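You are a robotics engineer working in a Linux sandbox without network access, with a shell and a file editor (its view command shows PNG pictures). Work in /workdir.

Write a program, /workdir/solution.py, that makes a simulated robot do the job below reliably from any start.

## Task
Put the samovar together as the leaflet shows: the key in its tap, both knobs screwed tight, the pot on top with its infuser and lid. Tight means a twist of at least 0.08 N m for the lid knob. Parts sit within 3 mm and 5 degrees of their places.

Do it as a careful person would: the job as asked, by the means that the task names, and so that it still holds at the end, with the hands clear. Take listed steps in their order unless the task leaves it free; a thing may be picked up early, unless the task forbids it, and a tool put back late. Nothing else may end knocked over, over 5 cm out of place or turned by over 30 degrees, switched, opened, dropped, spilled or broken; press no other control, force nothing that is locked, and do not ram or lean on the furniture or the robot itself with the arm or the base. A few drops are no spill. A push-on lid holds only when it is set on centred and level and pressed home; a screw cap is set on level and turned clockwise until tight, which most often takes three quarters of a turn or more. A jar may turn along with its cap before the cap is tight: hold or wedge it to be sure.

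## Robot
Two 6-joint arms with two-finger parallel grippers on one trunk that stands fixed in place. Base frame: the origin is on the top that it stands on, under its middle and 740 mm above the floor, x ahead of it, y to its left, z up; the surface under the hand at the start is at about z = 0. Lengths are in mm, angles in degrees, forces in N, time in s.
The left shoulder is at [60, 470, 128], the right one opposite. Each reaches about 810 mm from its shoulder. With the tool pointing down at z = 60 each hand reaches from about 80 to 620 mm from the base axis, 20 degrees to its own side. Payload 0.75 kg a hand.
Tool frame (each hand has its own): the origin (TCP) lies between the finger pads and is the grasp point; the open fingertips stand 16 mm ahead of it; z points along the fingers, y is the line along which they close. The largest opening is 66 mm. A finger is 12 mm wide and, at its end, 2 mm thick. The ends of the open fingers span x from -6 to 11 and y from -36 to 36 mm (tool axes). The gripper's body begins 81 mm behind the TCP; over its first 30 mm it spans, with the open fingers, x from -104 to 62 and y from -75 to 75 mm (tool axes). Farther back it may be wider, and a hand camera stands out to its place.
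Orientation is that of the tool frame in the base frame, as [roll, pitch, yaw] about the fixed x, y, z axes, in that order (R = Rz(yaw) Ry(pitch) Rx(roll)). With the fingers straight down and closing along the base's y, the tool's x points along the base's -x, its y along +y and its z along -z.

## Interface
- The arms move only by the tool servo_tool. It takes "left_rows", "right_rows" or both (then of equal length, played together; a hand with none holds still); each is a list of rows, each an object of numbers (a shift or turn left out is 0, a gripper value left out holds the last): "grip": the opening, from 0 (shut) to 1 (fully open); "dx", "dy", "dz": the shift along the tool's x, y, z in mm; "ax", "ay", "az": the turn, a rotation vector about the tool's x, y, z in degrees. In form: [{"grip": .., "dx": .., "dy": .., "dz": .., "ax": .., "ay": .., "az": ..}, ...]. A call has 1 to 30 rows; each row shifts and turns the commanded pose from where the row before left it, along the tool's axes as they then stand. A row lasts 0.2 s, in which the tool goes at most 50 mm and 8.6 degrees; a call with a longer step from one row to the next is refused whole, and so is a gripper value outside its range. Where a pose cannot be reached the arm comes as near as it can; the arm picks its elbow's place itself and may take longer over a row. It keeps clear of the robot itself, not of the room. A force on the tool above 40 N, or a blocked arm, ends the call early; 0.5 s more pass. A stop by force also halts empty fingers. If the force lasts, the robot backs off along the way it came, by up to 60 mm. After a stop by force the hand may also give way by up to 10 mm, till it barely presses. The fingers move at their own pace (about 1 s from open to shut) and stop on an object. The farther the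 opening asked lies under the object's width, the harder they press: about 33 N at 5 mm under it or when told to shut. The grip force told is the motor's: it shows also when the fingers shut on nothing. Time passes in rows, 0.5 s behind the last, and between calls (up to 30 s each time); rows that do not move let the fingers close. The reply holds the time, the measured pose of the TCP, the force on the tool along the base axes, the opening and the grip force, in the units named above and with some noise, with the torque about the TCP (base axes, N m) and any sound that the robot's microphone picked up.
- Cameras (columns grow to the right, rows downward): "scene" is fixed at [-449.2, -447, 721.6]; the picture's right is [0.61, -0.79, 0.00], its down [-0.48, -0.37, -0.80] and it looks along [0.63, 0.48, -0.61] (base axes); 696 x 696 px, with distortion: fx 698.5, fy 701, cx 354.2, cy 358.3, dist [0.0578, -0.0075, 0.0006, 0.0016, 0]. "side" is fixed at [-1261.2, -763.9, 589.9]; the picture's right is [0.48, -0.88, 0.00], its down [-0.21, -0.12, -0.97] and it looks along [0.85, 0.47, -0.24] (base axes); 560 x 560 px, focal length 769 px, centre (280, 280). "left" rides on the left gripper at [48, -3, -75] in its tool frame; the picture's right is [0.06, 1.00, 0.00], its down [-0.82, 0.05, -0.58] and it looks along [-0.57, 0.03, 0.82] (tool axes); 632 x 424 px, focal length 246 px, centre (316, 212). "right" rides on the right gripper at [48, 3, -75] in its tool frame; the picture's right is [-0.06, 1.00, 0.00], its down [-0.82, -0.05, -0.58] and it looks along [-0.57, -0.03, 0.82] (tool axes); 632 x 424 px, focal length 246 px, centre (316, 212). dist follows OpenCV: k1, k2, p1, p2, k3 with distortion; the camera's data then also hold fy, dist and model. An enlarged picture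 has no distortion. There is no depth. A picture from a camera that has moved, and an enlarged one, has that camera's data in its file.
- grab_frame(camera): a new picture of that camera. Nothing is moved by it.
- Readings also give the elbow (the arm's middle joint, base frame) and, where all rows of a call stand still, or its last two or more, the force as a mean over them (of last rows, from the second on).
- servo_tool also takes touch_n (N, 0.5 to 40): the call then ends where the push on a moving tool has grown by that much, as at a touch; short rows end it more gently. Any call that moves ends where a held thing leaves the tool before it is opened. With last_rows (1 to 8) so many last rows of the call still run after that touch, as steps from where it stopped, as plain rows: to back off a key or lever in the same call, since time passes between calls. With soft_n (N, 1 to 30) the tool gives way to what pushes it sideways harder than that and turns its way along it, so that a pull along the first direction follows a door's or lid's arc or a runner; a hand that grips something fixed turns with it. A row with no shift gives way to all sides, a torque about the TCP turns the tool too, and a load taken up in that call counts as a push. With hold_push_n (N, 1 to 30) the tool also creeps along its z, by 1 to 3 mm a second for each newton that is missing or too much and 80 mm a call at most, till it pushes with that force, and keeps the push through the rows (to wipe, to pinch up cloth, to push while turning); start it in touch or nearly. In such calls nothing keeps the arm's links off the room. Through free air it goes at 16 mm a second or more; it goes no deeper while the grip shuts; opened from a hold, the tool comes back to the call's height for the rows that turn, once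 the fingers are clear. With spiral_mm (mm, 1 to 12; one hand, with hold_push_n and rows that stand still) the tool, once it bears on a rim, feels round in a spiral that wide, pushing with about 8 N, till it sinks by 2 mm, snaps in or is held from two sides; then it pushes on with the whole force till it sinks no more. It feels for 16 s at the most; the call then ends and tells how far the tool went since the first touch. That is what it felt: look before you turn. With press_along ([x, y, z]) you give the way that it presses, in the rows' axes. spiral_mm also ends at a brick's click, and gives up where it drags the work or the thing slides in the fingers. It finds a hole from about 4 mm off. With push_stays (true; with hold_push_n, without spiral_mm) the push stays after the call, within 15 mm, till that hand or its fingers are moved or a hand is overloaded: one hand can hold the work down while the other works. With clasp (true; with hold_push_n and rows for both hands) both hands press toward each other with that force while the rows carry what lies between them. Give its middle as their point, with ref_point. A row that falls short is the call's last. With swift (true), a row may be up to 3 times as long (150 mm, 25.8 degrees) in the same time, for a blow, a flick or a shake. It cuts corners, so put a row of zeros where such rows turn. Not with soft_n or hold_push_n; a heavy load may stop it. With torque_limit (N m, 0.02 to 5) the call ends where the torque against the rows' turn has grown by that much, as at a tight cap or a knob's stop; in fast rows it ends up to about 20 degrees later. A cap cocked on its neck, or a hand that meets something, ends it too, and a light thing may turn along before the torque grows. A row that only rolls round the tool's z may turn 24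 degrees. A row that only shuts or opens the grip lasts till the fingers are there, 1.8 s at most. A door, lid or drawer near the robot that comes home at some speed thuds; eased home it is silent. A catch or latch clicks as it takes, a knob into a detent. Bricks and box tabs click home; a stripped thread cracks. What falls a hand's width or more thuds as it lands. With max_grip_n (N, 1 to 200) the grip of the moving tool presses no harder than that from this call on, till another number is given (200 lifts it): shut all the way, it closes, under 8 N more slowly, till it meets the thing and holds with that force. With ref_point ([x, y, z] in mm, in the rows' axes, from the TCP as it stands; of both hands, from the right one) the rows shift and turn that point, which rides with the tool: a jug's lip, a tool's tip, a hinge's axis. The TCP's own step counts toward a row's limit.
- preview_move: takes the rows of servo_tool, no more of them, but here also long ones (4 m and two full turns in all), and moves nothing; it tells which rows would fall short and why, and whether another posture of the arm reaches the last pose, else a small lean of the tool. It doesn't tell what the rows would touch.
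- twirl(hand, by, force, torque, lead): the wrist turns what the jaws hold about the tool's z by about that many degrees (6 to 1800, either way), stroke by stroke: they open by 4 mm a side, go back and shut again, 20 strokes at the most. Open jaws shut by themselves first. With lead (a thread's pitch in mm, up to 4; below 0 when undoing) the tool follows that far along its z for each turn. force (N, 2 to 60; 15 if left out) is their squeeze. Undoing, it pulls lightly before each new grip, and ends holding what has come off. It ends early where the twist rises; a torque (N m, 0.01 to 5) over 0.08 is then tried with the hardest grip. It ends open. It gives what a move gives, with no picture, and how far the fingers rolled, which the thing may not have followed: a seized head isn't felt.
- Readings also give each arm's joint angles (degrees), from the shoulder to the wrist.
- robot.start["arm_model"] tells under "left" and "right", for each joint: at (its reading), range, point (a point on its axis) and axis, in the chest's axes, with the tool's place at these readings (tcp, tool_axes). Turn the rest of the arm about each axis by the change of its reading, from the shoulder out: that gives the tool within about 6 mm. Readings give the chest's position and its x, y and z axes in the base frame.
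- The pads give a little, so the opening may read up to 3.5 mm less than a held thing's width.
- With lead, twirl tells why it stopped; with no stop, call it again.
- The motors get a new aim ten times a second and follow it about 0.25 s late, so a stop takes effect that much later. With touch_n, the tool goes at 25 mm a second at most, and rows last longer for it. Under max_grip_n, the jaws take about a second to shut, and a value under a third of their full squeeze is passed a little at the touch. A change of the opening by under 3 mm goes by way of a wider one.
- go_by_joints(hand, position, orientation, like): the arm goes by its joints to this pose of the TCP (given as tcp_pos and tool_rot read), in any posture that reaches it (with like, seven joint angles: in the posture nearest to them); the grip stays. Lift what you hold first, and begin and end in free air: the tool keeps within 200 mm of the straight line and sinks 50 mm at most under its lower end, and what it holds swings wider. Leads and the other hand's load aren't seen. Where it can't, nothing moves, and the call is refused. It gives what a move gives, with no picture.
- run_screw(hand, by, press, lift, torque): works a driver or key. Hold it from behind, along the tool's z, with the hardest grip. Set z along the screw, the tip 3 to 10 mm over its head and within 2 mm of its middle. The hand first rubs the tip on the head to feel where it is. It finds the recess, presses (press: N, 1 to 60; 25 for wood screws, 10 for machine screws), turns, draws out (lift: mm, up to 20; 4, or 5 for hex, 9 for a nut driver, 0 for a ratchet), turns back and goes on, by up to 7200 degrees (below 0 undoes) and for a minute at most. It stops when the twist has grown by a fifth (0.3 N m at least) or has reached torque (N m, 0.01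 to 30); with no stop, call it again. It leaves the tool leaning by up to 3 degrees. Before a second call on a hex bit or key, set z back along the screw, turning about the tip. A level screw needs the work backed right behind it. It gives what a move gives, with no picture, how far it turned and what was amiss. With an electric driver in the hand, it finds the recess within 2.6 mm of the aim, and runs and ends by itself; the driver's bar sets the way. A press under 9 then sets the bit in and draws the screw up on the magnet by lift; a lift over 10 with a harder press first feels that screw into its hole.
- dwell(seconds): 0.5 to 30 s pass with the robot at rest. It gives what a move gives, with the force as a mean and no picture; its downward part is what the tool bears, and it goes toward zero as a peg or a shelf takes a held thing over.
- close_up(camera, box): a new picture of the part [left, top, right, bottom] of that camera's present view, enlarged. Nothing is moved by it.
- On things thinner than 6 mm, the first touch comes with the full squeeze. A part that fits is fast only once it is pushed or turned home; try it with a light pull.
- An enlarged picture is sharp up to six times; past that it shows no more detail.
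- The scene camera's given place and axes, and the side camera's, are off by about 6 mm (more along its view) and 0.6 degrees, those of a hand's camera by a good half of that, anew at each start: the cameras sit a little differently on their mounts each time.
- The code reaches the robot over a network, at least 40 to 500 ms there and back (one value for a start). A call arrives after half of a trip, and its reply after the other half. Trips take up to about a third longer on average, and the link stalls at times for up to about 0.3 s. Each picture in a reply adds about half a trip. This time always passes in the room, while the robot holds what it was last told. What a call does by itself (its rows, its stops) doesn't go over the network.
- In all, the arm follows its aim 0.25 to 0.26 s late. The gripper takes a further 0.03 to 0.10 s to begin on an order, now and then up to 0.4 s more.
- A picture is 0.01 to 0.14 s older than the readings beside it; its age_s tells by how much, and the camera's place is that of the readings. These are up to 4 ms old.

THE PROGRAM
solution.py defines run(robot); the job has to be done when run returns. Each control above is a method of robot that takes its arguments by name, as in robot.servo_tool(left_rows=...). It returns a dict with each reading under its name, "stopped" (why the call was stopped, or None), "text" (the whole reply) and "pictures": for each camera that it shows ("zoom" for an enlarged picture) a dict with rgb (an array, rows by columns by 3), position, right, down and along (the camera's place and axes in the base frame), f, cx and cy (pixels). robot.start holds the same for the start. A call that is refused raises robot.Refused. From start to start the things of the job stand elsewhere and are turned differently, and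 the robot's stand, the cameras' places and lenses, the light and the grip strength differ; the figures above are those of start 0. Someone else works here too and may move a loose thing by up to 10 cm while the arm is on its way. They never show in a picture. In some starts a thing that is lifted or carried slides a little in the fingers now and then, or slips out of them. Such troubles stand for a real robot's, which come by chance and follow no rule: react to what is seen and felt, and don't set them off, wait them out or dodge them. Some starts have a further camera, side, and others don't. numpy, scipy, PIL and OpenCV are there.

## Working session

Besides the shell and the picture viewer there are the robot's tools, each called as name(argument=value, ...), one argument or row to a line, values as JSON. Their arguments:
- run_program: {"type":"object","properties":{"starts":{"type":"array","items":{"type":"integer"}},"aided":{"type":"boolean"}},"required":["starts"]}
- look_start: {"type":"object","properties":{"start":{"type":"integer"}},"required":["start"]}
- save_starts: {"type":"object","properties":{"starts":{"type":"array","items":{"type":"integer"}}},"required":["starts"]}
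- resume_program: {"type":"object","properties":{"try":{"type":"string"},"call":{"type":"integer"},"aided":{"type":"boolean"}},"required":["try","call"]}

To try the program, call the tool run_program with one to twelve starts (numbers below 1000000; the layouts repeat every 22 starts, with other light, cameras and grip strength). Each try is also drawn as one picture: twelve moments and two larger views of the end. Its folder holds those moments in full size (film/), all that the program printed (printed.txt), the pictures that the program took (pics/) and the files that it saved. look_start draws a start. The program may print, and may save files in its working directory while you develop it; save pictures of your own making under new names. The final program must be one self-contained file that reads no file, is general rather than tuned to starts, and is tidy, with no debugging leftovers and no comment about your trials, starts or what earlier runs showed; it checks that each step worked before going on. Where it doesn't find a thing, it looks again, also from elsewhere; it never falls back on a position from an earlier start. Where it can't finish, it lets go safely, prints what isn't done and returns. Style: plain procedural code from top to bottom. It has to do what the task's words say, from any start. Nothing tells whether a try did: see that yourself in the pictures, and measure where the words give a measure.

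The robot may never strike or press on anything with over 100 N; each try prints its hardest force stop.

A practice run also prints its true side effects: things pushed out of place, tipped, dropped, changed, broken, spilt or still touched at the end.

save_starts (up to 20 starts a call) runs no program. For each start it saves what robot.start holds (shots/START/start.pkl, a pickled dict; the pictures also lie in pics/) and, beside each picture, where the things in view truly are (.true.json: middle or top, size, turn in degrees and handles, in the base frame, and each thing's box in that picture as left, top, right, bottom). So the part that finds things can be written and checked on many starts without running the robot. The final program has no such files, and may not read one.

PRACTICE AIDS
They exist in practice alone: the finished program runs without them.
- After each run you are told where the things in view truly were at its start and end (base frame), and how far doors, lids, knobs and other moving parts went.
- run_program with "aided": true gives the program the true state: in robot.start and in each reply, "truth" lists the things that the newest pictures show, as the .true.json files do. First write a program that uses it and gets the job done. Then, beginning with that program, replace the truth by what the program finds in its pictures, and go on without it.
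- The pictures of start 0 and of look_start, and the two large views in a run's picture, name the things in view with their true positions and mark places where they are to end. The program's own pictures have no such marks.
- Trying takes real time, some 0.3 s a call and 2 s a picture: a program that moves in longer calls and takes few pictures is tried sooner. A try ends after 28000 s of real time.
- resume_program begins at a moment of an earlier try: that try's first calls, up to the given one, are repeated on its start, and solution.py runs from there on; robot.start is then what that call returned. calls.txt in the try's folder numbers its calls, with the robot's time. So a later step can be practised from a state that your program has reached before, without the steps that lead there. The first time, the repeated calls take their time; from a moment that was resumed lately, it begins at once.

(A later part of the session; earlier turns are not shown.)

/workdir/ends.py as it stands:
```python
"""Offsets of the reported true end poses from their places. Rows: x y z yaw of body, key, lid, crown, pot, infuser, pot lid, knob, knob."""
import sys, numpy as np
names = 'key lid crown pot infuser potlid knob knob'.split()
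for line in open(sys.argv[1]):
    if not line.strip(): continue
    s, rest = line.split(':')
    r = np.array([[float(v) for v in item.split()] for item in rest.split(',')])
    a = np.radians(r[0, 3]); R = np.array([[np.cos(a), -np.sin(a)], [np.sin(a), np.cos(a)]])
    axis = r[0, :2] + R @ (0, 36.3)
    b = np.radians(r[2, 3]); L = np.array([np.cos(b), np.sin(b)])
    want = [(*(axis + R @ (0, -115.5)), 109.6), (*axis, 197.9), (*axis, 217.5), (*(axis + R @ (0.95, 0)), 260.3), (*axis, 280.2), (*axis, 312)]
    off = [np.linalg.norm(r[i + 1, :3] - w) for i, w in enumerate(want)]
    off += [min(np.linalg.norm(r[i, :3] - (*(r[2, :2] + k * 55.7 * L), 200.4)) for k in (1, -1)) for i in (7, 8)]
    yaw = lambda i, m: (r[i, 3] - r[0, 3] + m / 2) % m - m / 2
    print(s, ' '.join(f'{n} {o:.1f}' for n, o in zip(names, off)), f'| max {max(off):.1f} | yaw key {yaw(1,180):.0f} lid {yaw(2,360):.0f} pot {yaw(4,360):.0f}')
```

run_program(
  starts=[255,259,260],
  aided=false,
)

```text
start 255: the program ran to its end; ended at 1394 s after 857 calls; force stops 0; side effects: none; picture: runs/041_start255/film.png
truly, at the start (base frame, mm): brass samovar middle [201.0, 33.0, 92.0], turned -87.0 degrees; tap key middle [25.0, 234.0, 38.0], turned -87.0 degrees; samovar lid middle [172.0, 296.0, 26.0], turned -87.0 degrees; samovar crown middle [109.0, -324.0, 24.0], turned -73.0 degrees; flowered samovar pot middle [255.0, -245.0, 44.0], turned -73.0 degrees; tea infuser middle [135.0, -219.0, 26.0], turned -73.0 degrees; china pot lid middle [203.0, -330.0, 21.0], turned -73.0 degrees; lid knob middle [34.0, 350.0, 18.0], turned -87.0 degrees; lid knob middle [37.0, 295.0, 18.0], turned -87.0 degrees; samovar leaflet middle [474.0, 308.0, 133.0], turned -90.0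 degrees; green tray middle [122.0, 294.0, 15.0], turned -87.0 degrees; green tray middle [176.0, -267.0, 7.0], turned -73.0 degrees
truly, at the end (base frame, mm): brass samovar middle [202.0, 33.0, 92.0], turned -86.0 degrees; tap key middle [123.0, 27.0, 110.0], turned -85.0 degrees; samovar lid middle [237.0, 37.0, 198.0], turned -87.0 degrees; samovar crown middle [237.0, 37.0, 217.0], turned 51.0 degrees; flowered samovar pot middle [238.0, 36.0, 260.0], turned -86.0 degrees; tea infuser middle [238.0, 36.0, 280.0], turned -167.0 degrees; china pot lid middle [237.0, 36.0, 312.0], turned -141.0 degrees; lid knob middle [241.0, -19.0, 200.0], turned 95.0 degrees; lid knob middle [234.0, 92.0, 200.0], turned -70.0 degrees; green tray middle [176.0, -267.0, 7.0], turned -73.0 degrees; green tray middle [123.0, 295.0, 15.0], turned -88.0 degrees; samovar leaflet middle [474.0, 308.0, 133.0], turned -90.0 degrees
right knob: no grip is in reach
pot lid: it is no longer where it was
The samovar is put together.

start 259: the program ran to its end; ended at 1453 s after 891 calls; force stops 0; side effects: none; picture: runs/041_start259/film.png
truly, at the start (base frame, mm): brass samovar middle [233.0, 2.0, 92.0], turned -92.0 degrees; tap key middle [36.0, 234.0, 38.0], turned -95.0 degrees; samovar lid middle [190.0, 277.0, 26.0], turned -95.0 degrees; samovar crown middle [112.0, -308.0, 24.0], turned -87.0 degrees; flowered samovar pot middle [272.0, -267.0, 44.0], turned -87.0 degrees; tea infuser middle [163.0, -213.0, 26.0], turned -87.0 degrees; china pot lid middle [201.0, -337.0, 21.0], turned -87.0 degrees; lid knob middle [60.0, 348.0, 18.0], turned -95.0 degrees; lid knob middle [55.0, 293.0, 18.0], turned -95.0 degrees; green tray middle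 [190.0, -269.0, 7.0], turned -87.0 degrees; green tray middle [140.0, 281.0, 15.0], turned -95.0 degrees; samovar leaflet middle [491.0, 334.0, 133.0], turned -85.0 degrees
truly, at the end (base frame, mm): brass samovar middle [236.0, 2.0, 92.0], turned -91.0 degrees; tap key middle [157.0, 4.0, 110.0], turned -91.0 degrees; samovar lid middle [271.0, 1.0, 198.0], turned -92.0 degrees; samovar crown middle [272.0, 1.0, 217.0], turned 14.0 degrees; flowered samovar pot middle [272.0, 0.0, 260.0], turned -92.0 degrees; tea infuser middle [271.0, 2.0, 280.0], turned 22.0 degrees; china pot lid middle [271.0, 2.0, 312.0], turned 21.0 degrees; lid knob middle [269.0, -55.0, 200.0], turned 65.0 degrees; lid knob middle [273.0, 57.0, 200.0], turned -91.0 degrees; green tray middle [190.0, -269.0, 7.0], turned -87.0 degrees; green tray middle [140.0, 282.0, 15.0], turned -95.0 degrees; samovar leaflet middle [491.0, 334.0, 133.0], turned -85.0 degrees
The samovar is put together.

start 260: the program ran to its end; ended at 1205 s after 710 calls; force stops 0; side effects: none; picture: runs/041_start260/film.png
truly, at the start (base frame, mm): brass samovar middle [197.0, 28.0, 92.0], turned -86.0 degrees; tap key middle [77.0, 229.0, 38.0], turned -88.0 degrees; samovar lid middle [226.0, 289.0, 26.0], turned -88.0 degrees; samovar crown middle [92.0, -282.0, 24.0], turned -88.0 degrees; flowered samovar pot middle [253.0, -243.0, 44.0], turned -88.0 degrees; tea infuser middle [144.0, -187.0, 26.0], turned -88.0 degrees; china pot lid middle [181.0, -312.0, 21.0], turned -88.0 degrees; lid knob middle [89.0, 344.0, 18.0], turned -88.0 degrees; lid knob middle [91.0, 289.0, 18.0], turned -88.0 degrees; samovar leaflet middle [502.0, 237.0, 133.0], turned -85.0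 degrees; green tray middle [176.0, 287.0, 15.0], turned -88.0 degrees; green tray middle [171.0, -244.0, 7.0], turned -88.0 degrees
truly, at the end (base frame, mm): brass samovar middle [201.0, 27.0, 92.0], turned -90.0 degrees; tap key middle [121.0, 27.0, 110.0], turned -90.0 degrees; samovar lid middle [237.0, 27.0, 198.0], turned -90.0 degrees; samovar crown middle [237.0, 27.0, 217.0], turned 117.0 degrees; flowered samovar pot middle [237.0, 27.0, 260.0], turned -90.0 degrees; tea infuser middle [237.0, 27.0, 280.0], turned 13.0 degrees; china pot lid middle [236.0, 27.0, 312.0], turned 20.0 degrees; lid knob middle [236.0, -29.0, 200.0], turned 53.0 degrees; lid knob middle [237.0, 83.0, 200.0], turned -88.0 degrees; green tray middle [176.0, 287.0, 15.0], turned -88.0 degrees; green tray middle [171.0, -244.0, 7.0], turned -88.0 degrees; samovar leaflet middle [502.0, 237.0, 133.0], turned -85.0 degrees
The samovar is put together.
```

```bash
cd /workdir; cat > ends041.txt <<'E'
255: 202 33 92 -86, 123 27 110 -85, 237 37 198 -87, 237 37 217 51, 238 36 260 -86, 238 36 280 -167, 237 36 312 -141, 241 -19 200 95, 234 92 200 -70
259: 236 2 92 -91, 157 4 110 -91, 271 1 198 -92, 272 1 217 14, 272 0 260 -92, 271 2 280 22, 271 2 312 21, 269 -55 200 65, 273 57 200 -91
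260: 201 27 92 -90, 121 27 110 -90, 237 27 198 -90, 237 27 217 117, 237 27 260 -90, 237 27 280 13, 236 27 312 20, 236 -29 200 53, 237 83 200 -88
E
python ends.py ends041.txt; cmp solution.py runs/041_start260/solution.py && echo same
```

```text
255 key 0.6 lid 1.9 crown 2.0 pot 1.5 infuser 0.6 potlid 1.3 knob 1.2 knob 0.7 | max 2.0 | yaw key 1 lid -1 pot 0
259 key 0.8 lid 1.3 crown 0.7 pot 0.6 infuser 1.5 potlid 1.4 knob 0.5 knob 0.5 | max 1.5 | yaw key 0 lid -1 pot -1
260 key 0.9 lid 0.3 crown 0.6 pot 1.0 infuser 0.4 potlid 1.3 knob 1.1 knob 0.5 | max 1.3 | yaw key 0 lid 0 pot 0
same
```

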